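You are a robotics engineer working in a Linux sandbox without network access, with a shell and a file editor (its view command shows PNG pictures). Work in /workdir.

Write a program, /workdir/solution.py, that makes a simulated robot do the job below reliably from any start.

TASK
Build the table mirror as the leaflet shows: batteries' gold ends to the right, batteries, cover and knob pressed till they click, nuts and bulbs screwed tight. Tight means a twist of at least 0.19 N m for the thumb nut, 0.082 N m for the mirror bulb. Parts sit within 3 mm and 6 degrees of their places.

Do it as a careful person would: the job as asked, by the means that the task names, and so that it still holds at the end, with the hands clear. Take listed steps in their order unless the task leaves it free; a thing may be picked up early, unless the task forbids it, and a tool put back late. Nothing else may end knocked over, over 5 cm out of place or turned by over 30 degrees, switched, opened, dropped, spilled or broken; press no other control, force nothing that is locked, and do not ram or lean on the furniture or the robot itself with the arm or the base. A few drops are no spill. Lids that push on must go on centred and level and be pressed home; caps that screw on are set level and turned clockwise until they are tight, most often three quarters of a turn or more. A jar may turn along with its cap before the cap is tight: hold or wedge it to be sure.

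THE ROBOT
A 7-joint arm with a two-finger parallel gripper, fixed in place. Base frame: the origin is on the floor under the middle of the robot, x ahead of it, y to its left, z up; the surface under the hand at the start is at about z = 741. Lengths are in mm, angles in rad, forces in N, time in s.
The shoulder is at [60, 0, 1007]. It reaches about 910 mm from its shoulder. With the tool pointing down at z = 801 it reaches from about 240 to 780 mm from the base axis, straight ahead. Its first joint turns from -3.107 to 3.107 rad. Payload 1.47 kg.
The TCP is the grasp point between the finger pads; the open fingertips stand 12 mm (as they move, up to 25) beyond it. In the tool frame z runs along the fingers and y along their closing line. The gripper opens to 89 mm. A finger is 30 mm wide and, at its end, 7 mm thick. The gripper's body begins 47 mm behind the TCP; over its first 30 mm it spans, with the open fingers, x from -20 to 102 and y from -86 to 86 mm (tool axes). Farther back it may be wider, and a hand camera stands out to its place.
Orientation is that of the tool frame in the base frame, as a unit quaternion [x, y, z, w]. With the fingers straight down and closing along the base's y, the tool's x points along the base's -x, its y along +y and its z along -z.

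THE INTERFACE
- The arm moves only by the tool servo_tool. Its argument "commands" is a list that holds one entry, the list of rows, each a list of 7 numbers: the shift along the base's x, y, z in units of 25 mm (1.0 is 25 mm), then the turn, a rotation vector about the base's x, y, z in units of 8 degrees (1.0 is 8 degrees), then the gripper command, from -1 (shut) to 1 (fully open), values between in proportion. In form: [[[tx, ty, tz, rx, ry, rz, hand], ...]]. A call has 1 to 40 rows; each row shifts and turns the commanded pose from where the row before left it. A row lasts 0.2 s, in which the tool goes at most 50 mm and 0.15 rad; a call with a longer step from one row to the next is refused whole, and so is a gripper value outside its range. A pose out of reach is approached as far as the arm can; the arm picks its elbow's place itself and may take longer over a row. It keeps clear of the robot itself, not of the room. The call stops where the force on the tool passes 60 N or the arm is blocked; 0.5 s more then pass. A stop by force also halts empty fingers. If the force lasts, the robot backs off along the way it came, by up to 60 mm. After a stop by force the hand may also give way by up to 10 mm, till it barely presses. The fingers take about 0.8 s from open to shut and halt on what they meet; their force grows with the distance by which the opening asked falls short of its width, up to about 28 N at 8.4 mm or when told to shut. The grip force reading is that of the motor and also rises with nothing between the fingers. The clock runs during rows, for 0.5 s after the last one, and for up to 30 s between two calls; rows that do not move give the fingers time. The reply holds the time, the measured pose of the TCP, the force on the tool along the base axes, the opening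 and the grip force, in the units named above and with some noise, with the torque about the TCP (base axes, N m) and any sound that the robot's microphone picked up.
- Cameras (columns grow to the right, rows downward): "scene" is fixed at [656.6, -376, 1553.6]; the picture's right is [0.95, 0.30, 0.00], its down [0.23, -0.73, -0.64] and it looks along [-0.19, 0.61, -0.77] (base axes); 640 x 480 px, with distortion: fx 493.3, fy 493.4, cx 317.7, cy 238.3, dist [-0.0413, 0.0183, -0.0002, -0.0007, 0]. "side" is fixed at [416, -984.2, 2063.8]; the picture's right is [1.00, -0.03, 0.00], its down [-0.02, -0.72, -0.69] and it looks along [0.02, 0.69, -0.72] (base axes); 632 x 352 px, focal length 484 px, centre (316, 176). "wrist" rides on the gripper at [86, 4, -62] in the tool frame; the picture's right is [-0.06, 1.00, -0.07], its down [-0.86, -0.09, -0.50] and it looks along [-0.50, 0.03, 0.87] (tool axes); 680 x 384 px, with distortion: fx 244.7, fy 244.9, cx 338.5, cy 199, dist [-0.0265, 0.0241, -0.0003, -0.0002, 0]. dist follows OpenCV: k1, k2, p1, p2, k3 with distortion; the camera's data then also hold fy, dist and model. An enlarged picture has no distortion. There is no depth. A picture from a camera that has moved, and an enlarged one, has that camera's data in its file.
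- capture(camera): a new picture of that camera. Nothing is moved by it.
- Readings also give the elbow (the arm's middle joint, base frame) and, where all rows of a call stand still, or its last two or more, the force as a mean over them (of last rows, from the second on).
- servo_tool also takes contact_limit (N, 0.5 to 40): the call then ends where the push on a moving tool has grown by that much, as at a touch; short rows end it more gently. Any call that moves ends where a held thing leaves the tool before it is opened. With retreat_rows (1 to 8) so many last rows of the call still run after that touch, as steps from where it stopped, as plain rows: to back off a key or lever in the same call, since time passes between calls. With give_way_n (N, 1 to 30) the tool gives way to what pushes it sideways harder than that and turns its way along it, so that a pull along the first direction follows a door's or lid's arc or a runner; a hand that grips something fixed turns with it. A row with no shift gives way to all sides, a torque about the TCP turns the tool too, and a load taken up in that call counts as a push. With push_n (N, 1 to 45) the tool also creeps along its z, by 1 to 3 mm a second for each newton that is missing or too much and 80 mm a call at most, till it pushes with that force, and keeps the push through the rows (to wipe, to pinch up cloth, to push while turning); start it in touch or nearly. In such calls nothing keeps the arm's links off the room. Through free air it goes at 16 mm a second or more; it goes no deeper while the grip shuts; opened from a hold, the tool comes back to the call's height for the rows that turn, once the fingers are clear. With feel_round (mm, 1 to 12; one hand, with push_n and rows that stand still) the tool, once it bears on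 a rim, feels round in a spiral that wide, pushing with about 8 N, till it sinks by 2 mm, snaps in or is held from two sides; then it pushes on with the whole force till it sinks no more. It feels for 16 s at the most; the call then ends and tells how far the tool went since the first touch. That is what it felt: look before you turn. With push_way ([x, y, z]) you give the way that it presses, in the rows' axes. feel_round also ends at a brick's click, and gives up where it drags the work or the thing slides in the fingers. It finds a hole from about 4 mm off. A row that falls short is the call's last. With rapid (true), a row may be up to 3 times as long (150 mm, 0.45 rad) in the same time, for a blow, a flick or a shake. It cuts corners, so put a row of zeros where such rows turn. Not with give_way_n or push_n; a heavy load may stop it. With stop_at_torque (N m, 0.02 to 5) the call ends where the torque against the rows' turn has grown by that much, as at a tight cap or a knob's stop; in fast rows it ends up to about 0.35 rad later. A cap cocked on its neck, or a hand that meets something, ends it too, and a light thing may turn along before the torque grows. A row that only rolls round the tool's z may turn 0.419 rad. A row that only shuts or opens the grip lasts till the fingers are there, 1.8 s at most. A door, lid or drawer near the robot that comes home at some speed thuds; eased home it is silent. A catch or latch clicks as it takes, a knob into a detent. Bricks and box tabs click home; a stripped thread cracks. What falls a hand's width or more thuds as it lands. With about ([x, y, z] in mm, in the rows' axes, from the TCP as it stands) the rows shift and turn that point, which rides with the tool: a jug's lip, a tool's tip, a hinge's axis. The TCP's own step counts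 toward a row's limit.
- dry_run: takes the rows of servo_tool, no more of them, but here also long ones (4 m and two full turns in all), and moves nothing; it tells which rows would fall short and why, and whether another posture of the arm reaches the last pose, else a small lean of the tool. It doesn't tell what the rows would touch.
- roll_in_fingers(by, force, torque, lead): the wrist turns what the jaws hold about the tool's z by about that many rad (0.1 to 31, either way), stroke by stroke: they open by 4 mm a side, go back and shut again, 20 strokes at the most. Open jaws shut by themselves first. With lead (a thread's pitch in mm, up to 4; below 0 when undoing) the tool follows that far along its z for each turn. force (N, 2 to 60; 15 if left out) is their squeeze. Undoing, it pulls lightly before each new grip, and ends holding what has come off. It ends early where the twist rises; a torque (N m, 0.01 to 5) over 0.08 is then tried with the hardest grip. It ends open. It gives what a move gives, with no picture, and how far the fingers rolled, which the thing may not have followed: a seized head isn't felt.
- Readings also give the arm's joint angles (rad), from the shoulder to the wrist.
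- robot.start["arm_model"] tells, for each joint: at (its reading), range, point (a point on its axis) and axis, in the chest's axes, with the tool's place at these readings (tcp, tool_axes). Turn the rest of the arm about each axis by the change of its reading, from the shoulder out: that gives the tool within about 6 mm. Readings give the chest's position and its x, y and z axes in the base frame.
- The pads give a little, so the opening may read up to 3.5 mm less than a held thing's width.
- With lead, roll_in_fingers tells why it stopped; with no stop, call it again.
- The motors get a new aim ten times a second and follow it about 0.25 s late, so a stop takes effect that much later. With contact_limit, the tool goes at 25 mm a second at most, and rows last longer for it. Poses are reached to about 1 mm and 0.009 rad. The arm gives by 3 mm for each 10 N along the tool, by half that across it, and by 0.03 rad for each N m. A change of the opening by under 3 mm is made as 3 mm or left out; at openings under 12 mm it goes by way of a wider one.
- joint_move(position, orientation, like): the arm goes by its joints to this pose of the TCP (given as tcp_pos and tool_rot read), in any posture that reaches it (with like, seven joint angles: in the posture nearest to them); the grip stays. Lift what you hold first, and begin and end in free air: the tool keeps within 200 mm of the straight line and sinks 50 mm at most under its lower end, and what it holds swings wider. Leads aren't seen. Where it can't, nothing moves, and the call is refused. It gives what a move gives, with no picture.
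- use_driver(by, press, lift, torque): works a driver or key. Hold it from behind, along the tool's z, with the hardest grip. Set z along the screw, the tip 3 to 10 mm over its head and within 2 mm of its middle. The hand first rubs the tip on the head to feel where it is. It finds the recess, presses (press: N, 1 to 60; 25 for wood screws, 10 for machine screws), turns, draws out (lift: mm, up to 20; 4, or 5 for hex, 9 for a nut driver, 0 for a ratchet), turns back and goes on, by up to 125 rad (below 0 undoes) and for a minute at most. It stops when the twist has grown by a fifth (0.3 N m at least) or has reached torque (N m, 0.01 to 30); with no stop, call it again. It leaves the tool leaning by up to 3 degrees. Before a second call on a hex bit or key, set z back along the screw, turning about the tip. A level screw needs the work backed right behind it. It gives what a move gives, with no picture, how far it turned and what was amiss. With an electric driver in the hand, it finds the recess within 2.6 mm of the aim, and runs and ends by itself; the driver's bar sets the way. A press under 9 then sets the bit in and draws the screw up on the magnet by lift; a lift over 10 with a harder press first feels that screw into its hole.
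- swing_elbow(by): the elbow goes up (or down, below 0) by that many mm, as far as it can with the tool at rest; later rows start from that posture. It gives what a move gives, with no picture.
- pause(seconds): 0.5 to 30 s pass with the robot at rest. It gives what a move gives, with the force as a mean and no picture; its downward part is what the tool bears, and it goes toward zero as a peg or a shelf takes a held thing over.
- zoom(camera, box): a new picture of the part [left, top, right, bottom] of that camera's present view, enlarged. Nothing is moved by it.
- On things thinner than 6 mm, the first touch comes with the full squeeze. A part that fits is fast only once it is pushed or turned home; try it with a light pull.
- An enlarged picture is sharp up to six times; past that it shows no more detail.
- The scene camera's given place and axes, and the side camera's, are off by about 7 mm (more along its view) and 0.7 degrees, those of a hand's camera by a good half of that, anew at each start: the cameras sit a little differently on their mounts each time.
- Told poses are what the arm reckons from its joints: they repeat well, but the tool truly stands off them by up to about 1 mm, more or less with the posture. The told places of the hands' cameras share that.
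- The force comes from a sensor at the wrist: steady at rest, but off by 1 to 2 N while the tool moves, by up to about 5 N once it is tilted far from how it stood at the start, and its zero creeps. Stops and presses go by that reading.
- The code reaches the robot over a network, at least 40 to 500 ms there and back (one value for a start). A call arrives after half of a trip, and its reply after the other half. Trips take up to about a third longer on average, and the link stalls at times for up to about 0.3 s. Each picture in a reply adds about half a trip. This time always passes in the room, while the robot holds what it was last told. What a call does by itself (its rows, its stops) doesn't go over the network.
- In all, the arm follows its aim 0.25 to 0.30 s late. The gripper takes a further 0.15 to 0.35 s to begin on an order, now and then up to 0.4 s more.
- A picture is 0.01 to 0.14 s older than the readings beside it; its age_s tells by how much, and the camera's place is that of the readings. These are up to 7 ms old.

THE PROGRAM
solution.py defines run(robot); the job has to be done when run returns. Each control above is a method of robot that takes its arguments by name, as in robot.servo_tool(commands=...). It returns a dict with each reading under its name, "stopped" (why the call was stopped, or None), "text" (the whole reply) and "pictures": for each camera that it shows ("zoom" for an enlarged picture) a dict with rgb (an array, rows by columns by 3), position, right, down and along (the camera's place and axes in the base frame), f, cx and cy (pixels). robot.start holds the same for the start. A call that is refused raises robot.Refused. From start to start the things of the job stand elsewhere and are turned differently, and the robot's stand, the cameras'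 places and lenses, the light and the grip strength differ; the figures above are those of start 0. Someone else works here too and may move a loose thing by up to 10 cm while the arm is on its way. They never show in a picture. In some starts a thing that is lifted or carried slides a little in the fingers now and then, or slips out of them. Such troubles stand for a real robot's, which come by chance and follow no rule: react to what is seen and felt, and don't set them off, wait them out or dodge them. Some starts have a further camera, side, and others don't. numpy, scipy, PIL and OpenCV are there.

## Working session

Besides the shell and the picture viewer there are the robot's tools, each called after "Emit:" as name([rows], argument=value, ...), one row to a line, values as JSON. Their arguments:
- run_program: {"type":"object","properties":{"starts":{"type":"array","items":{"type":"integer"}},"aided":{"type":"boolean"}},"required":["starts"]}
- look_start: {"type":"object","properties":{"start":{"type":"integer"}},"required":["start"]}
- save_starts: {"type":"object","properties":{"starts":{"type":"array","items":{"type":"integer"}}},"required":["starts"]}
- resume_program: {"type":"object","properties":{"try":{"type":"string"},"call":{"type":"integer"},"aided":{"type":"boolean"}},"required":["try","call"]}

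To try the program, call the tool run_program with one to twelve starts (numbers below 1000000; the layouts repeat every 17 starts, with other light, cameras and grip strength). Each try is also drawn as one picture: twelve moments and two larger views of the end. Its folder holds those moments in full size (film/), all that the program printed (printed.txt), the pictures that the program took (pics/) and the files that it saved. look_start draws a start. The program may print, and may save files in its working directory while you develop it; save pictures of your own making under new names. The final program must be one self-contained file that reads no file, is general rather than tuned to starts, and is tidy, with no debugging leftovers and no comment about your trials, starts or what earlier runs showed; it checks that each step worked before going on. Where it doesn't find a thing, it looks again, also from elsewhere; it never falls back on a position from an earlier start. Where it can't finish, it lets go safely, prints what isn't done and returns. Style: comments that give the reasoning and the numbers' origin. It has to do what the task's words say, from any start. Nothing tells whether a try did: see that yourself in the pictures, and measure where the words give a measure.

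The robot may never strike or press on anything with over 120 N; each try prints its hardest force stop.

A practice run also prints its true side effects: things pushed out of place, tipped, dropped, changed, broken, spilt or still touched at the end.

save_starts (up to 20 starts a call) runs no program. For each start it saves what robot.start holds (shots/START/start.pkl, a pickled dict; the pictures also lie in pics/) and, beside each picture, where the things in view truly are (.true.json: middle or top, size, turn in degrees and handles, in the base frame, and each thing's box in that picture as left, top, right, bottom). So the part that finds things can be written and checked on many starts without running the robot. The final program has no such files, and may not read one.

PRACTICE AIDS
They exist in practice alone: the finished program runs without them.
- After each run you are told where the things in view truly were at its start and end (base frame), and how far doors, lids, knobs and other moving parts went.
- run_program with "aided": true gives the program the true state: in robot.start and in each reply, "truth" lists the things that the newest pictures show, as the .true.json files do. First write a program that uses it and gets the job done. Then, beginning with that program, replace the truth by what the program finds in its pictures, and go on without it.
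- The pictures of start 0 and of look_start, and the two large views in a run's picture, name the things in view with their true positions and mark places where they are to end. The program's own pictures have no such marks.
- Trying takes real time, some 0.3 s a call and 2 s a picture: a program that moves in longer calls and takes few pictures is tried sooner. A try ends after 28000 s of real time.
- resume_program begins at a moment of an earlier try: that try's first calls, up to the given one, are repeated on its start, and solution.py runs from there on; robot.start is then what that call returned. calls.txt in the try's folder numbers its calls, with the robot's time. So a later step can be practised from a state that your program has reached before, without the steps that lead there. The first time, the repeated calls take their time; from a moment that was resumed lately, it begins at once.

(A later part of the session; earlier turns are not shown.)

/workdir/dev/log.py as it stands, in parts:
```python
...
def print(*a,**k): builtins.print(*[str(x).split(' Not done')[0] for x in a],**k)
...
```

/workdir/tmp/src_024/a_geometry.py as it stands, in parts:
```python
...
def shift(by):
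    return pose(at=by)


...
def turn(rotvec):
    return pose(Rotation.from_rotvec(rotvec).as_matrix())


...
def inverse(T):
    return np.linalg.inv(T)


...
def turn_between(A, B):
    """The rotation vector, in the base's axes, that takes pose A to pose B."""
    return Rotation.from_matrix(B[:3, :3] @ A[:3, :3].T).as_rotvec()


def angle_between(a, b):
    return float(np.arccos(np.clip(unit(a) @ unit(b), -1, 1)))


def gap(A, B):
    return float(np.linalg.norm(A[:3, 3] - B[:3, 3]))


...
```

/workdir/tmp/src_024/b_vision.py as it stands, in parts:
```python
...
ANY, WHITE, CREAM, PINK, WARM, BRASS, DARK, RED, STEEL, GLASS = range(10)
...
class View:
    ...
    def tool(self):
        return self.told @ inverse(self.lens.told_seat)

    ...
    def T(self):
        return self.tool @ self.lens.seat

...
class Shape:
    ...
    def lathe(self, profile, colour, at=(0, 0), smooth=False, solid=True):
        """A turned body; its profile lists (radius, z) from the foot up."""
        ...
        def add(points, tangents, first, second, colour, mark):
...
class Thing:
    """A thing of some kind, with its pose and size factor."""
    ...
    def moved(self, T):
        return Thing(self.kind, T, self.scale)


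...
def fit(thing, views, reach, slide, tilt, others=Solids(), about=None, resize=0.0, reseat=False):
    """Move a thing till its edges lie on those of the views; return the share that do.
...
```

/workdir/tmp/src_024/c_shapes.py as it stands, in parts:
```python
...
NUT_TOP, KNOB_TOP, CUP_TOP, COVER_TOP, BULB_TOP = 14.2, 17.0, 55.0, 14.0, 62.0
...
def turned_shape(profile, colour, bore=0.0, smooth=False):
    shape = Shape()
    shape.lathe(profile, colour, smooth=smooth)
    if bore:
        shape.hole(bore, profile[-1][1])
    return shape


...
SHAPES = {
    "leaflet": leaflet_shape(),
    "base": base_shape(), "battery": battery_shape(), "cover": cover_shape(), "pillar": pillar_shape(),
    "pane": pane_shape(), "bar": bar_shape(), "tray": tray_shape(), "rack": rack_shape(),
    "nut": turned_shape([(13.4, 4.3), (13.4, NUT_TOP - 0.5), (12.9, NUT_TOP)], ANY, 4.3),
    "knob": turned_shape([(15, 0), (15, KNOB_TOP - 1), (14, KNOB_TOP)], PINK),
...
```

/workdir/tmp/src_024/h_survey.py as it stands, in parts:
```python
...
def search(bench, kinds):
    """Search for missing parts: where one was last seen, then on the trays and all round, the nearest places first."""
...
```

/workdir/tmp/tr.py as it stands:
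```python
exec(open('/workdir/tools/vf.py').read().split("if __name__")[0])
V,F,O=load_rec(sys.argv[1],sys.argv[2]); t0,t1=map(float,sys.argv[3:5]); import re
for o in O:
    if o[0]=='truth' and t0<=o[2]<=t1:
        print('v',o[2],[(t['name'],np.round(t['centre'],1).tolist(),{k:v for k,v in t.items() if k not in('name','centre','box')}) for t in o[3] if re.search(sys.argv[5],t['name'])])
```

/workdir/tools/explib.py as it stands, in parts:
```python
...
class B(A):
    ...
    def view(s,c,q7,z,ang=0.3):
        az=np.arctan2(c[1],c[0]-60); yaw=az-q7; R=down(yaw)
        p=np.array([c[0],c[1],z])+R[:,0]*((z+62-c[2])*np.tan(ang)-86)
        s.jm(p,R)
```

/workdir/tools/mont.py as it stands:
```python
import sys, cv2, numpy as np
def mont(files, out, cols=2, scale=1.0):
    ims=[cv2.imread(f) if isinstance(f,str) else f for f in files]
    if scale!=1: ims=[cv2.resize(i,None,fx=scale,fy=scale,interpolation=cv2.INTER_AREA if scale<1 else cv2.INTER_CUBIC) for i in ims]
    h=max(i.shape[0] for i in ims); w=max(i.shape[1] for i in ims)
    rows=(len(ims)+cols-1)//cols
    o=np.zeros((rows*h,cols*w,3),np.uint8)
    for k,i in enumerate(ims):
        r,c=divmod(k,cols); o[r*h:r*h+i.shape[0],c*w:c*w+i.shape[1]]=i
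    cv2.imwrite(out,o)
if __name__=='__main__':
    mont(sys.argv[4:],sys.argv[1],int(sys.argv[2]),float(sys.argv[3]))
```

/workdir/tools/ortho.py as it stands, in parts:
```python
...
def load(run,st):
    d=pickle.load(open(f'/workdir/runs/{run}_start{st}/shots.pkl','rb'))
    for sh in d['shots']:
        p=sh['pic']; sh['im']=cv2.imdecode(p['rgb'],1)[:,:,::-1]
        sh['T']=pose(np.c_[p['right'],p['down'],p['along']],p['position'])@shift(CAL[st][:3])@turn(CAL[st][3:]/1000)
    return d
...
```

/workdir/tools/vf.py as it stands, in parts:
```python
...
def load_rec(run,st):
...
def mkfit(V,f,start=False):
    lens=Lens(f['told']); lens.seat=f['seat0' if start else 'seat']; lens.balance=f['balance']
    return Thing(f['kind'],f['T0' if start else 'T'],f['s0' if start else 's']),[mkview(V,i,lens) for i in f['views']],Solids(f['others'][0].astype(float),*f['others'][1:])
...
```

```bash
cd /workdir && python3 tmp/tr.py 024 135 231 239 'bulb' | cut -c1-600; python3 tools/vf.py 024 135 2 1 f479 f509 v235 v237; sed -n 1269,1471p runs/024_start135/log.txt | grep "fit 4[789]\|fit 5[012]" | cut -c1-150 | head -55
```

```text
v 231 [('mirror bulb', [552.0, 397.0, 954.0], {'size': [28.0, 28.0, 61.0], 'yaw': 161.0, 'tilt': 0, 'foot_top_z': [923.0, 984.0]}), ('mirror bulb', [326.0, 400.0, 777.0], {'size': [28.0, 28.0, 61.0], 'yaw': -166.0, 'tilt': 0, 'foot_top_z': [746.0, 807.0]}), ('mirror bulb', [753.0, 199.0, 765.0], {'size': [28.0, 28.0, 61.0], 'yaw': 171.0, 'tilt': 92, 'foot_top_z': [747.0, 784.0]})]
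v 232 [('mirror bulb', [552.0, 397.0, 954.0], {'size': [28.0, 28.0, 61.0], 'yaw': 161.0, 'tilt': 0, 'foot_top_z': [923.0, 984.0]}), ('mirror bulb', [526.0, 335.0, 989.0], {'size': [28.0, 28.0, 61.0], 'yaw': 169.0, 'tilt': 4, 'foot_top_z': [957.0, 1021.0]}), ('mirror bulb', [753.0, 199.0, 765.0], {'size': [28.0, 28.0, 61.0], 'yaw': 171.0, 'tilt': 92, 'foot_top_z': [747.0, 784.0]}), ('bulb and battery tray', [688.0, 210.0, 756.0], {'size': [268.0, 228.0, 20.0], 'yaw': -34.0, 'tilt': 0, 'foot_top_z': [746.0, 766.0]})]
v 233 [('mirror bulb', [552.0, 397.0, 954.0], {'size': [28.0, 28.0, 61.0], 'yaw': 161.0, 'tilt': 0, 'foot_top_z': [923.0, 984.0]}), ('mirror bulb', [526.0, 335.0, 989.0], {'size': [28.0, 28.0, 61.0], 'yaw': 169.0, 'tilt': 4, 'foot_top_z': [957.0, 1021.0]}), ('mirror bulb', [753.0, 199.0, 765.0], {'size': [28.0, 28.0, 61.0], 'yaw': 171.0, 'tilt': 92, 'foot_top_z': [747.0, 784.0]}), ('bulb and battery tray', [688.0, 210.0, 756.0], {'size': [268.0, 228.0, 20.0], 'yaw': -34.0, 'tilt': 0, 'foot_top_z': [746.0, 766.0]})]
v 234 [('mirror bulb', [552.0, 397.0, 954.0], {'size': [28.0, 28.0, 61.0], 'yaw': 161.0, 'tilt': 0, 'foot_top_z': [923.0, 984.0]}), ('mirror bulb', [526.0, 335.0, 989.0], {'size': [28.0, 28.0, 61.0], 'yaw': 169.0, 'tilt': 4, 'foot_top_z': [957.0, 1021.0]}), ('mirror bulb', [753.0, 199.0, 765.0], {'size': [28.0, 28.0, 61.0], 'yaw': 171.0, 'tilt': 92, 'foot_top_z': [747.0, 784.0]}), ('bulb and battery tray', [688.0, 210.0, 756.0], {'size': [268.0, 228.0, 20.0], 'yaw': -34.0, 'tilt': 0, 'foot_top_z': [746.0, 766.0]})]
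v 235 [('mirror bulb', [552.0, 397.0, 954.0], {'size': [28.0, 28.0, 61.0], 'yaw': 161.0, 'tilt': 0, 'foot_top_z': [923.0, 984.0]}), ('mirror bulb', [529.0, 331.0, 993.0], {'size': [28.0, 28.0, 61.0], 'yaw': 172.0, 'tilt': 27, 'foot_top_z': [957.0, 1029.0]}), ('mirror bulb', [753.0, 199.0, 765.0], {'size': [28.0, 28.0, 61.0], 'yaw': 171.0, 'tilt': 92, 'foot_top_z': [747.0, 784.0]}), ('bulb and battery tray', [688.0, 210.0, 756.0], {'size': [268.0, 228.0, 20.0], 'yaw': -34.0, 'tilt': 0, 'foot_top_z': [746.0, 766.0]})]
v 236 [('mirror bulb', [552.0, 397.0, 954.0], {'size': [28.0, 28.0, 61.0], 'yaw': 161.0, 'tilt': 0, 'foot_top_z': [923.0, 984.0]}), ('mirror bulb', [529.0, 331.0, 993.0], {'size': [28.0, 28.0, 61.0], 'yaw': 172.0, 'tilt': 27, 'foot_top_z': [958.0, 1029.0]}), ('mirror bulb', [753.0, 199.0, 765.0], {'size': [28.0, 28.0, 61.0], 'yaw': 171.0, 'tilt': 92, 'foot_top_z': [747.0, 784.0]}), ('bulb and battery tray', [688.0, 210.0, 756.0], {'size': [268.0, 228.0, 20.0], 'yaw': -34.0, 'tilt': 0, 'foot_top_z': [746.0, 766.0]})]
v 237 [('mirror bulb', [552.0, 397.0, 954.0], {'size': [28.0, 28.0, 61.0], 'yaw': 161.0, 'tilt': 0, 'foot_top_z': [923.0, 984.0]}), ('mirror bulb', [529.0, 331.0, 993.0], {'size': [28.0, 28.0, 61.0], 'yaw': 172.0, 'tilt': 27, 'foot_top_z': [958.0, 1029.0]}), ('mirror bulb', [753.0, 199.0, 765.0], {'size': [28.0, 28.0, 61.0], 'yaw': 171.0, 'tilt': 92, 'foot_top_z': [747.0, 784.0]}), ('bulb and battery tray', [688.0, 210.0, 756.0], {'size': [268.0, 228.0, 20.0], 'yaw': -34.0, 'tilt': 0, 'foot_top_z': [746.0, 766.0]})]
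v 238 [('mirror bulb', [552.0, 397.0, 954.0], {'size': [28.0, 28.0, 61.0], 'yaw': 161.0, 'tilt': 0, 'foot_top_z': [923.0, 984.0]}), ('mirror bulb', [529.0, 331.0, 993.0], {'size': [28.0, 28.0, 61.0], 'yaw': 172.0, 'tilt': 27, 'foot_top_z': [958.0, 1029.0]}), ('mirror bulb', [753.0, 199.0, 765.0], {'size': [28.0, 28.0, 61.0], 'yaw': 171.0, 'tilt': 92, 'foot_top_z': [747.0, 784.0]}), ('bulb and battery tray', [688.0, 210.0, 756.0], {'size': [268.0, 228.0, 20.0], 'yaw': -34.0, 'tilt': 0, 'foot_top_z': [746.0, 766.0]})]
v 239 [('mirror bulb', [552.0, 397.0, 954.0], {'size': [28.0, 28.0, 61.0], 'yaw': 161.0, 'tilt': 0, 'foot_top_z': [923.0, 984.0]}), ('mirror bulb', [567.0, 317.0, 759.0], {'size': [28.0, 28.0, 61.0], 'yaw': 113.0, 'tilt': 90, 'foot_top_z': [741.0, 777.0]}), ('mirror bulb', [753.0, 199.0, 765.0], {'size': [28.0, 28.0, 61.0], 'yaw': 170.0, 'tilt': 92, 'foot_top_z': [747.0, 784.0]}), ('bulb and battery tray', [688.0, 209.0, 756.0], {'size': [268.0, 228.0, 20.0], 'yaw': -34.0, 'tilt': 0, 'foot_top_z': [746.0, 766.0]})]
  fit 470 bulb v222+3 r 1.5 share 0.88 at [729.77 271.13 785.77] moved [-0.1  -0.02 -0.12] turn [ 0.    0.   -0.06] 
  fit 471 bulb v227+2 r 6 share 0.97 at [326.68 400.28 778.19] moved [-0.01  0.35  0.92] turn [ 0.  0. -0.] 
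  fit 472 bulb v227+2 r 6 share 0.97 at [326.68 400.28 778.19] moved [-0.01  0.35  0.91] turn [ 0.  0. -0.] 
  fit 473 knob v228+2 r 3 share 0.00 at [700.71 220.62 760.1 ] moved [0. 0. 0.] turn [0. 0. 0.] 
  fit 474 bulb v228+2 r 3 share 0.00 at [753.53 197.74 767.52] moved [0. 0. 0.] turn [0. 0. 0.] 
  fit 475 cup v228+2 r 3 share 0.00 at [774.16 147.99 780.15] moved [0. 0. 0.] turn [0. 0. 0.] 
  fit 476 rack v228+2 r 3 share 0.00 at [688.41 209.25 756.39] moved [0. 0. 0.] turn [0. 0. 0.] 
  fit 477 bulb v231+1 r 2.5 share 0.99 at [326.74 400.35 778.14] moved [ 0.06  0.07 -0.06] turn [0. 0. 0.] 
  fit 478 bulb v227+3 r 1.5 share 0.98 at [326.75 400.24 777.97] moved [ 0.08 -0.05 -0.23] turn [ 0.    0.   -0.05] 
  fit 479 bulb v232+1 r 2.65 share 0.47 at [526.91 335.37 989.57] moved [-0.11  0.37 -0.41] turn [ 0.89  0.3  -0.  ] 
  fit 480 bulb v232+1 r 2.65 share 0.47 at [526.83 335.11 989.15] moved [-0.2   0.1   2.17] turn [ 0.18  0.1  -0.  ] 
  fit 481 bulb v232+1 r 2.65 share 0.42 at [527.14 334.78 987.6 ] moved [ 0.12 -0.23  3.62] turn [-0.56 -0.18  0.  ] 
  fit 482 bulb v232+1 r 2.65 share 0.24 at [526.68 335.16 977.76] moved [-0.34  0.16 -3.22] turn [ 0.2   0.12 -0.01] 
  fit 483 bulb v232+1 r 2.65 share 0.26 at [526.81 335.   975.62] moved [-0.21 -0.01 -2.36] turn [-0.04  0.01 -0.  ] 
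  fit 484 bulb v232+1 r 2.65 share 0.23 at [526.94 335.07 973.18] moved [-0.08  0.06 -1.8 ] turn [ 0.11  0.06 -0.  ] 
  fit 485 bulb v232+1 r 2.65 share 0.33 at [526.93 335.19 970.77] moved [-0.1   0.18 -1.21] turn [ 0.34  0.09 -0.  ] 
  fit 486 bulb v232+1 r 2.65 share 0.29 at [527.04 334.98 968.79] moved [ 0.01 -0.03 -0.19] turn [0.01 0.02 0.  ] 
  fit 487 bulb v232+1 r 4.0 share 0.57 at [526.43 337.   991.91] moved [-0.6   1.99  1.93] turn [ 1.    0.28 -0.  ] 
  fit 488 bulb v232+1 r 4.0 share 0.40 at [526.84 334.47 986.71] moved [-0.18 -0.55  2.73] turn [-5.23 -1.29 -0.  ] 
  fit 489 bulb v232+1 r 4.0 share 0.25 at [526.86 335.36 973.93] moved [-0.15  0.33 -2.05] turn [-0.82 -0.18 -0.  ] 
  fit 490 bulb v232+1 r 4.0 share 0.54 at [526.55 337.4  991.64] moved [ 0.79 -2.45  1.64] turn [-0.45 -0.01 -0.05] 
  fit 491 bulb v232+1 r 4.0 share 0.33 at [525.83 340.47 983.2 ] moved [ 0.08  0.61 -0.79] turn [ 4.85  1.27 -0.07] 
  fit 492 bulb v232+1 r 4.0 share 0.25 at [526.25 338.34 974.59] moved [ 0.5  -1.53 -1.4 ] turn [ 2.88  0.75 -0.03] 
  fit 493 bulb v232+1 r 4.0 share 0.54 at [526.4  337.06 992.02] moved [-1.89  6.89  2.05] turn [ 0.42  0.14 -0.03] 
  fit 494 bulb v232+1 r 4.0 share 0.49 at [527.12 334.52 988.66] moved [-1.17  4.34  4.69] turn [ 2.48  0.7  -0.01] 
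  fit 495 bulb v232+1 r 4.0 share 0.41 at [528.6  326.46 974.08] moved [ 0.32 -3.74 -1.9 ] turn [-6.08 -1.41 -0.19] 
  fit 496 bulb v232+1 r 4.0 share 0.56 at [526.51 336.82 991.72] moved [-0.2   0.57  1.66] turn [-9.52 -2.47  0.04] 
  fit 497 bulb v232+1 r 4.0 share 0.33 at [526.02 337.82 984.15] moved [-0.68  1.56  0.09] turn [7.18 1.94 0.05] 
  fit 498 bulb v232+1 r 4.0 share 0.31 at [526.79 335.64 973.39] moved [ 0.1  -0.64 -2.67] turn [-0.27 -0.01  0.06] 
  fit 499 bulb v232+1 r 4.0 share 0.47 at [525.05 343.7  993.32] moved [-0.39  2.62  3.24] turn [10.2   2.68 -0.11] 
  fit 500 bulb v232+1 r 4.0 share 0.26 at [525.85 340.08 984.  ] moved [ 0.42 -1.02 -0.07] turn [ 4.42  1.17 -0.03] 
  fit 501 bulb v232+1 r 4.0 share 0.31 at [526.67 337.33 973.98] moved [ 1.26 -3.78 -2.09] turn [-5.69 -1.51 -0.05] 
  fit 502 bulb v232+1 r 4.0 share 0.56 at [526.58 336.21 991.18] moved [-1.39  4.8   1.12] turn [-8.94 -2.3   0.02] 
  fit 503 bulb v232+1 r 4.0 share 0.50 at [526.98 332.71 986.95] moved [-0.98  1.28  2.89] turn [-7.83 -1.95 -0.11] 
  fit 504 bulb v232+1 r 4.0 share 0.37 at [527.16 333.7  974.92] moved [-0.8   2.27 -1.14] turn [ 4.06  1.1  -0.06] 
  fit 505 bulb v232+1 r 4.0 share 0.58 at [526.42 337.11 992.04] moved [-0.93  3.34  1.89] turn [11.96  3.14 -0.01] 
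  fit 506 bulb v232+1 r 4.0 share 0.31 at [527.04 333.73 983.61] moved [-0.31 -0.05 -0.54] turn [ 0.71  0.23 -0.06] 
  fit 507 bulb v232+1 r 4.0 share 0.47 at [527.76 330.23 974.55] moved [ 0.42 -3.57 -1.61] turn [-10.04  -2.44  -0.19] 
  fit 508 bulb v232+1 r 4.0 share 0.41 at [524.93 342.27 995.7 ] moved [-1.16  3.65  5.54] turn [-2.54 -0.68  0.09] 
  fit 509 bulb v232+1 r 4.0 share 0.65 at [525.3  336.7  983.01] moved [-0.77 -1.93 -1.16] turn [-14.44  -3.54   0.13] 
  fit 510 bulb v232+1 r 4.0 share 0.35 at [527.08 334.01 976.63] moved [ 1.01 -4.63  0.46] turn [-11.2   -2.89   0.02] 
  fit 511 bulb v232+1 r 4.0 share 0.31 at [528.46 329.94 989.93] moved [-0.16  1.   -0.22] turn [ 2.17  0.63 -0.05] 
  fit 512 bulb v232+1 r 4.0 share 0.49 at [527.01 334.92 989.09] moved [-1.6   5.97  4.94] turn [12.88  3.44 -0.06] 
  fit 513 bulb v232+1 r 4.0 share 0.43 at [528.1  328.99 974.28] moved [-0.51  0.03 -1.87] turn [-4.75 -1.09 -0.25] 
  fit 514 bulb v232+1 r 4.0 share 0.36 at [525.93 337.47 994.54] moved [-0.3  -0.55  3.89] turn [8.04 2.15 0.26] 
  fit 515 bulb v232+1 r 4.0 share 0.35 at [526.02 337.5  984.85] moved [-0.22 -0.53  0.2 ] turn [-4.04 -1.    0.1 ] 
  fit 516 bulb v232+1 r 4.0 share 0.29 at [527.12 334.82 975.45] moved [ 0.89 -3.22 -1.21] turn [-8.18 -2.19 -0.12] 
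  fit 517 bulb v232+1 r 4.0 share 0.39 at [524.67 344.76 993.58] moved [-0.29  1.91  2.91] turn [5.09 1.39 0.15] 
  fit 518 bulb v232+1 r 4.0 share 0.27 at [525.66 341.15 986.78] moved [ 0.7  -1.72  2.11] turn [ 0.95  0.21 -0.15] 
  fit 519 bulb v232+1 r 4.0 share 0.19 at [525.43 340.82 973.75] moved [ 0.48 -2.07 -2.91] turn [-4.84 -1.27  0.01] 
  fit 520 bulb v232+1 r 4.0 share 0.37 at [526.51 335.83 995.61] moved [-1.    2.64  4.97] turn [-2.24 -0.55  0.04] 
  fit 521 bulb v232+1 r 4.0 share 0.42 at [527.34 332.85 987.11] moved [-0.16 -0.34  2.46] turn [11.28  3.04  0.21] 
  fit 522 bulb v232+1 r 4.0 share 0.34 at [527.45 332.16 974.73] moved [-0.04 -1.05 -1.92] turn [-4.75 -1.18 -0.02] 
  fit 523 bulb v232+1 r 4.0 share 0.37 at [525.45 338.63 992.05] moved [-2.35  6.58  1.17] turn [10.22  2.85 -0.36] 
  fit 524 bulb v232+1 r 4.0 share 0.55 at [525.46 336.7  983.26] moved [-2.34  4.64 -1.62] turn [ 1.08  0.45 -0.29] 
```

View /workdir/tmp/a.png

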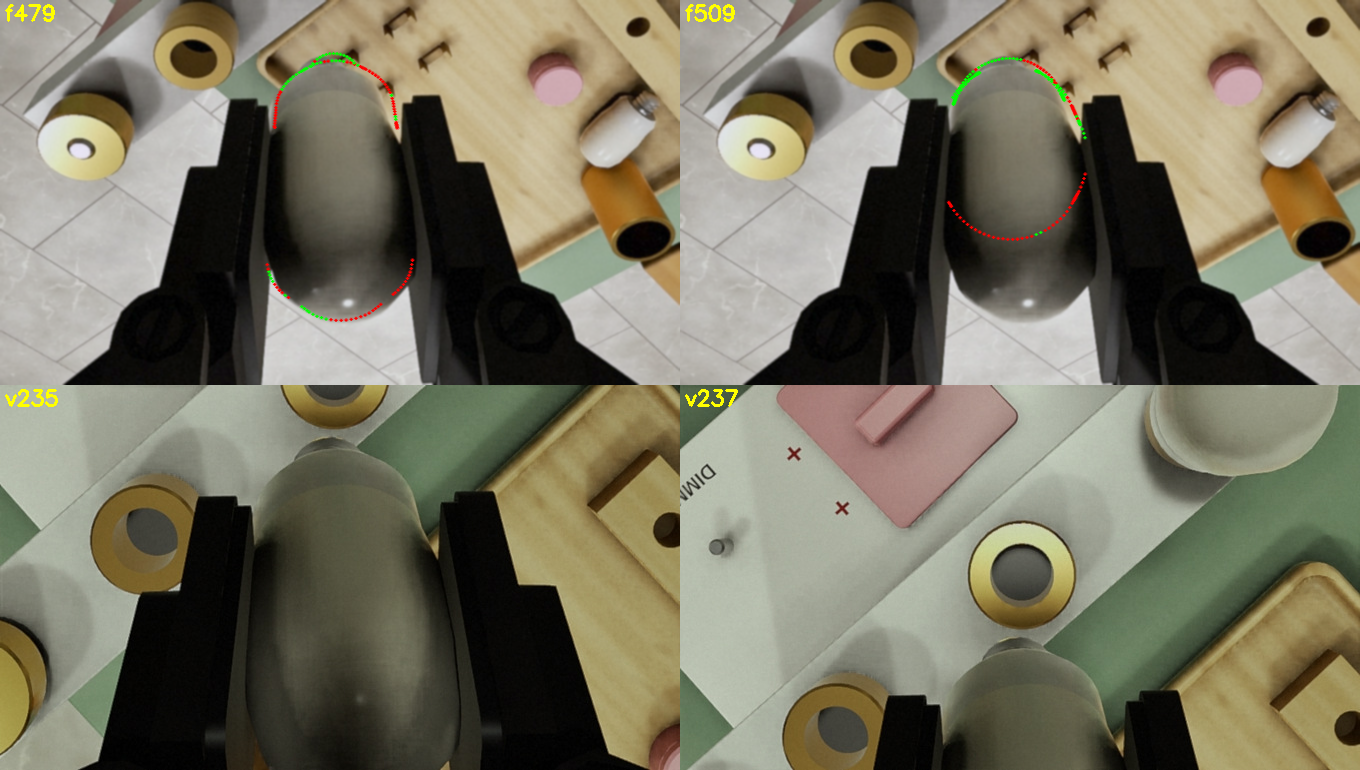

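```bash
cd /workdir && cat tools/dev.py | head -40; cat > tools/inh_collect.py <<'E'
"""collect the first fit of every look_in_hand with its view and truth"""
exec(open('/workdir/tools/vf.py').read().split("if __name__")[0])
import re,glob
NAME={'battery':'battery','cover':'cover','pillar':'pillar','pane':'pane','bar':'bar','nut':'nut','bulb':'bulb','cup':'cup','knob':'knob'}
out=[]
for run in sys.argv[1:]:
  for d in sorted(glob.glob(f'/workdir/runs/{run}_start*')):
    st=int(re.search(r'start(\d+)',d)[1])
    try: V,F,O=load_rec(run,st)
    except Exception: continue
    TR={o[2]:o[3] for o in O if o[0]=='truth'}; seen=set()
    for k in sorted(F):
        f=F[k]
        if f['about'] is not None and len(f['views'])==1 and np.ndim(f['args'][2]) and f['args'][2][2]==0.01 and f['args'][1][1]==0.3 and f['views'][0] not in seen:
            v=f['views'][0]; seen.add(v)
            th=Thing(f['kind'],f['T0'],f['s0'])
            ts=[t for t in TR.get(v,[]) if 'tray' not in t['name'] and np.linalg.norm(th.middle-t['centre'])<30 and f['kind'] in t['name']]
            if ts: out.append((run,st,k,f,{v:V[v]},min(ts,key=lambda t:np.linalg.norm(th.middle-t['centre']))))
    print(run,st,len(out),flush=True)
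pickle.dump(out,open('/workdir/tmp/inh.pkl','wb'))
E
ls runs | cut -d_ -f1 | sort | uniq -c | tr '\n' ' '; timeout 500 python3 tools/inh_collect.py 019 022 024 | tail -3
```

```text
"""loads src/*.py into this namespace, plus drawing helpers"""
import glob,pickle,sys,time,os
sys.path.insert(0,'/workdir/tools')
from mont import mont
for _f in sorted(glob.glob('/workdir/src/[a-y]_*.py')): exec(compile(open(_f).read(),_f,'exec'))
np.set_printoptions(precision=2,suppress=True,linewidth=170)
def load_shots(run,st,lens=None):
    d=pickle.load(open(f'/workdir/runs/{run}_start{st}/shots.pkl','rb'))
    if lens is None:
        rel=[inverse(pose(sh['R'],sh['p']))@camera_pose(sh['pic']) for sh in d['shots']]
        lens=Lens(pose(Rotation.from_matrix([r[:3,:3] for r in rel]).mean().as_matrix(),np.mean([r[:3,3] for r in rel],0)))
    V=[]
    for sh in d['shots']:
        p=dict(sh['pic']); p['rgb']=cv2.imdecode(p['rgb'],1); v=View(p,lens,sh['width']); v.tag=sh['tag']; V.append(v)
    return d,lens,V
def draw(view,things,others=None,spread=0.45):
    im=np.clip(255*(view.rgb*view.lens.balance/255)**0.8,0,255).astype(np.uint8)[:,:,::-1].copy()
    for t in things:
        e=Edges(t,view,1.0,others if others is not None else all_solids([o for o in things if o is not t]))
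        if not e.count: continue
        miss,r,_=e.compare(t,spread)
        for uv,k in zip(e.uv,r): cv2.circle(im,tuple(np.round(uv*4).astype(int)),4,(0,255,0) if k>0.12 else (0,0,255),-1,cv2.LINE_AA,2)
    return im
def truth_things(tr,s=None):
    s=s or tr[0]['size'][0]/260; out=[]
    for t in tr:
        k=t['name'].split()[-1]; yaw=np.radians(t['yaw']); c=np.array(t['centre']); T=frame(Z,level(yaw),[c[0],c[1],t['foot_top_z'][0]])
        if k=='leaflet': continue
        if k=='tray' and 'bulb' in t['name']: out.append(Thing('rack',T,s))
        if k=='pillar': T=T@shift([-2*s,0,0])
        if k=='battery': T=frame(level(yaw),Z,c)
        if k=='bulb' and t['tilt']>45: T=frame(level(yaw-np.pi/2),Z,c)@shift([0,0,-31*s])
        out.append(Thing(k,T,s))
    return out
      1 002       1 003       4 004       3 005       3 007       3 008       1 009       1 010      11 011       1 012       4 013      12 014       1 015      12 016       1 018      11 019       1 020       1 021      11 022       1 023      11 024      14 mock 024 90 737
024 92 760
024 99 785
```

```bash
cd /workdir && cat > tools/inh_all.py <<'E'
"""for each recorded in-hand view run every trial, with the model's colours and without; store the candidates"""
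exec(open('/workdir/tools/vf.py').read().split("if __name__")[0])
D=pickle.load(open('/workdir/tmp/inh.pkl','rb')); part=int(sys.argv[1]); kinds=sys.argv[2].split(',')
plain=turned_shape([(10.6, 12), (13, 16), (13, 24.5), (14, 32), (14, 48), (12.1, 55), (7, 60.1),(0, BULB_TOP)], ANY, smooth=True)
plain.lathe([(3.5, 0.3), (5.7, 2.5), (5.7, 12)], ANY, smooth=True)
out=[]
for run,st,k,f,V,tr in [d for d in D if d[3]['kind'] in kinds][part::2]:
    thing,(view,),others=mkfit(V,f,True)
    about=view.tool@shift(15*Z)
    slides = [(shift(-down * Z), (0.4, 0.3, 3), 0.015) for down in range(0, 24, 3)]
    swings = [(about @ shift([x, 0, z]) @ turn(angle * Y) @ inverse(about), (3, 0.3, 3), 0.15) for angle in (0, 0.2, -0.2, 0.5, -0.5) for x in (0, 5, -5) for z in (0, 6, 14)]
    res={}
    for name,shape in (('own',thing.shape),('plain',plain)):
        C=[]
        for n,(change,slide,tilt) in enumerate(slides+swings):
            g=thing.moved(change@thing.T); g.shape=shape
            sh=fit(g,[view],2.5+10*tilt,slide,(0.004,tilt,0.01),others,about)
            C.append((sh,gap(g.T,thing.T),np.linalg.norm(g.middle-thing.middle),np.linalg.norm(turn_between(g.T,thing.T)),tilt,np.linalg.norm(g.middle-tr['centre']),np.degrees(angle_between(g.T[:3,2],Z))-tr['tilt']))
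            if n==7 and max(c[0] for c in C)>0.85: break
        res[name]=np.array(C)
    out.append((run,st,k,np.linalg.norm(thing.middle-tr['centre']),tr['tilt']-np.degrees(angle_between(thing.T[:3,2],Z)),res))
pickle.dump(out,open(f'/workdir/tmp/inh_{part}.pkl','wb'))
E
export OMP_NUM_THREADS=1 OPENBLAS_NUM_THREADS=1; (timeout 550 python3 tools/inh_all.py 0 bulb & timeout 550 python3 tools/inh_all.py 1 bulb; wait); cat > tmp/ev.py <<'E'
import pickle,numpy as np
np.set_printoptions(precision=2,suppress=True,linewidth=170)
D=sorted(sum((pickle.load(open(f'/workdir/tmp/inh_{p}.pkl','rb')) for p in (0,1)),[]),key=lambda d:d[:3]); print(len(D))
def pick(C,pa=0):
    s=C[:,0]-0.002*C[:,1]-0.4*C[:,4]-pa*C[:,3]
    n=1 if s[0]>0.92 else 8 if s[:8].max()>0.75 else len(s)
    k=s[:n].argmax(); return k,s[k],C[k,5],C[k,6]
for name in('own','plain'):
    P=np.array([pick(d[5][name]) for d in D]); print(name,'share pct',np.percentile(P[:,1],[0,5,25,50,75]),'err',np.percentile(P[:,2],[50,90,97,100]),'tilt',np.percentile(abs(P[:,3]),[50,90,97,100]))
for d in D:
    a,b=pick(d[5]['own']),pick(d[5]['plain'])
    if d[3]>2.5 or abs(d[4])>2.5 or max(a[2],b[2])>2.2 or max(abs(a[3]),abs(b[3]))>2.5: print(d[:3],'true move %.1f tilt %.0f'%d[3:5],'own',np.array(a),'plain',np.array(b))
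E
python3 tmp/ev.py
```

```text
191
own share pct [0.48 0.59 0.67 0.72 0.76] err [1.38 2.   2.37 6.3 ] tilt [ 0.83  1.73  2.75 26.79]
plain share pct [0.48 0.59 0.67 0.72 0.76] err [1.38 2.   2.37 6.3 ] tilt [ 0.83  1.73  2.75 26.79]
('019', 59, 506) true move 1.4 tilt -0 own [14.    0.54  5.9   0.49] plain [14.    0.54  5.9   0.49]
('019', 59, 560) true move 4.4 tilt 5 own [33.    0.48  2.15 -3.07] plain [33.    0.48  2.15 -3.07]
('019', 59, 613) true move 3.9 tilt 5 own [33.    0.52  2.27 -2.78] plain [33.    0.52  2.27 -2.78]
('019', 62, 571) true move 2.0 tilt 1 own [0.   0.73 2.28 0.01] plain [0.   0.73 2.28 0.01]
('022', 70, 345) true move 2.8 tilt -0 own [1.   0.7  2.08 0.83] plain [1.   0.7  2.08 0.83]
('022', 75, 390) true move 1.5 tilt 1 own [15.    0.65  3.21  0.97] plain [15.    0.65  3.21  0.97]
('022', 75, 444) true move 3.2 tilt 2 own [ 0.    0.67  3.15 -1.88] plain [ 0.    0.67  3.15 -1.88]
('022', 75, 723) true move 2.7 tilt 1 own [ 0.    0.61  2.57 -0.62] plain [ 0.    0.61  2.57 -0.62]
('022', 78, 633) true move 1.3 tilt 1 own [14.    0.67  2.26  0.97] plain [14.    0.67  2.26  0.97]
('024', 77, 498) true move 1.2 tilt -0 own [8.   0.68 1.78 2.73] plain [8.   0.68 1.78 2.73]
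('024', 81, 446) true move 2.5 tilt -0 own [0.   0.69 2.28 0.69] plain [0.   0.69 2.28 0.69]
('024', 90, 384) true move 0.7 tilt 3 own [ 0.    0.78  1.19 -2.5 ] plain [ 0.    0.78  1.19 -2.5 ]
('024', 90, 393) true move 1.5 tilt 3 own [ 0.    0.79  1.46 -2.63] plain [ 0.    0.79  1.46 -2.63]
('024', 135, 479) true move 1.4 tilt 4 own [30.    0.56  6.3  22.24] plain [30.    0.56  6.3  22.24]
('024', 135, 533) true move 6.1 tilt 27 own [  0.     0.51   5.98 -26.79] plain [  0.     0.51   5.98 -26.79]
('024', 135, 725) true move 1.3 tilt 4 own [ 1.    0.56  0.93 -3.35] plain [ 1.    0.56  0.93 -3.35]
('024', 135, 779) true move 0.9 tilt 4 own [ 0.    0.56  1.12 -3.94] plain [ 0.    0.56  1.12 -3.94]
```

```bash
cd /workdir && python3 - <<'E'
p='tools/inh_all.py'; s=open(p).read()
s=s.replace("out=[]\nfor run","out=[]; own=SHAPES['bulb']\nfor run").replace("(('own',thing.shape),('plain',plain)):\n        C=[]","(('own',own),('plain',plain)):\n        C=[]; SHAPES['bulb']=shape").replace("; g.shape=shape","")
open(p,'w').write(s)
E
export OMP_NUM_THREADS=1 OPENBLAS_NUM_THREADS=1; (timeout 560 python3 tools/inh_all.py 0 bulb & timeout 560 python3 tools/inh_all.py 1 bulb; wait); ls -la tmp/inh_?.pkl; python3 tmp/ev.py
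```

```text
-rw-r--r-- 1 agent agent 342938 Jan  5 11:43 tmp/inh_0.pkl
-rw-r--r-- 1 agent agent 336876 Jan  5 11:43 tmp/inh_1.pkl
191
own share pct [0.48 0.59 0.67 0.72 0.76] err [1.38 2.   2.37 6.3 ] tilt [ 0.83  1.73  2.75 26.79]
plain share pct [0.74 0.89 0.93 0.96 0.97] err [1.37 1.93 2.26 6.42] tilt [ 0.87  1.7   2.33 20.75]
('019', 59, 506) true move 1.4 tilt -0 own [14.    0.54  5.9   0.49] plain [0.   0.92 1.35 1.05]
('019', 59, 560) true move 4.4 tilt 5 own [33.    0.48  2.15 -3.07] plain [33.    0.84  2.1  -2.89]
('019', 59, 613) true move 3.9 tilt 5 own [33.    0.52  2.27 -2.78] plain [26.    0.86  1.34 -2.25]
('019', 62, 571) true move 2.0 tilt 1 own [0.   0.73 2.28 0.01] plain [0.   0.95 2.31 0.13]
('022', 64, 617) true move 2.0 tilt 2 own [14.    0.52  0.71  1.61] plain [ 0.    0.87  2.7  -1.88]
('022', 70, 345) true move 2.8 tilt -0 own [1.   0.7  2.08 0.83] plain [0.   0.93 2.12 0.87]
('022', 75, 390) true move 1.5 tilt 1 own [15.    0.65  3.21  0.97] plain [ 0.    0.94  1.68 -0.14]
('022', 75, 444) true move 3.2 tilt 2 own [ 0.    0.67  3.15 -1.88] plain [ 0.    0.93  3.1  -1.8 ]
('022', 75, 723) true move 2.7 tilt 1 own [ 0.    0.61  2.57 -0.62] plain [ 0.    0.92  2.48 -0.51]
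('022', 78, 457) true move 2.2 tilt 1 own [8.   0.67 1.75 0.31] plain [ 0.    0.84  3.55 -0.29]
('022', 78, 633) true move 1.3 tilt 1 own [14.    0.67  2.26  0.97] plain [ 0.    0.95  1.56 -0.1 ]
('024', 77, 498) true move 1.2 tilt -0 own [8.   0.68 1.78 2.73] plain [0.   0.96 1.42 1.46]
('024', 81, 446) true move 2.5 tilt -0 own [0.   0.69 2.28 0.69] plain [0.   0.95 2.24 0.89]
('024', 90, 384) true move 0.7 tilt 3 own [ 0.    0.78  1.19 -2.5 ] plain [ 0.    0.92  0.89 -1.85]
('024', 90, 393) true move 1.5 tilt 3 own [ 0.    0.79  1.46 -2.63] plain [ 0.    0.96  1.44 -2.5 ]
('024', 135, 479) true move 1.4 tilt 4 own [30.    0.56  6.3  22.24] plain [ 0.    0.77  1.72 -3.25]
('024', 135, 533) true move 6.1 tilt 27 own [  0.     0.51   5.98 -26.79] plain [ 14.     0.74   6.42 -20.75]
('024', 135, 725) true move 1.3 tilt 4 own [ 1.    0.56  0.93 -3.35] plain [ 1.    0.86  0.6  -2.98]
('024', 135, 779) true move 0.9 tilt 4 own [ 0.    0.56  1.12 -3.94] plain [ 0.    0.81  1.21 -3.86]
```

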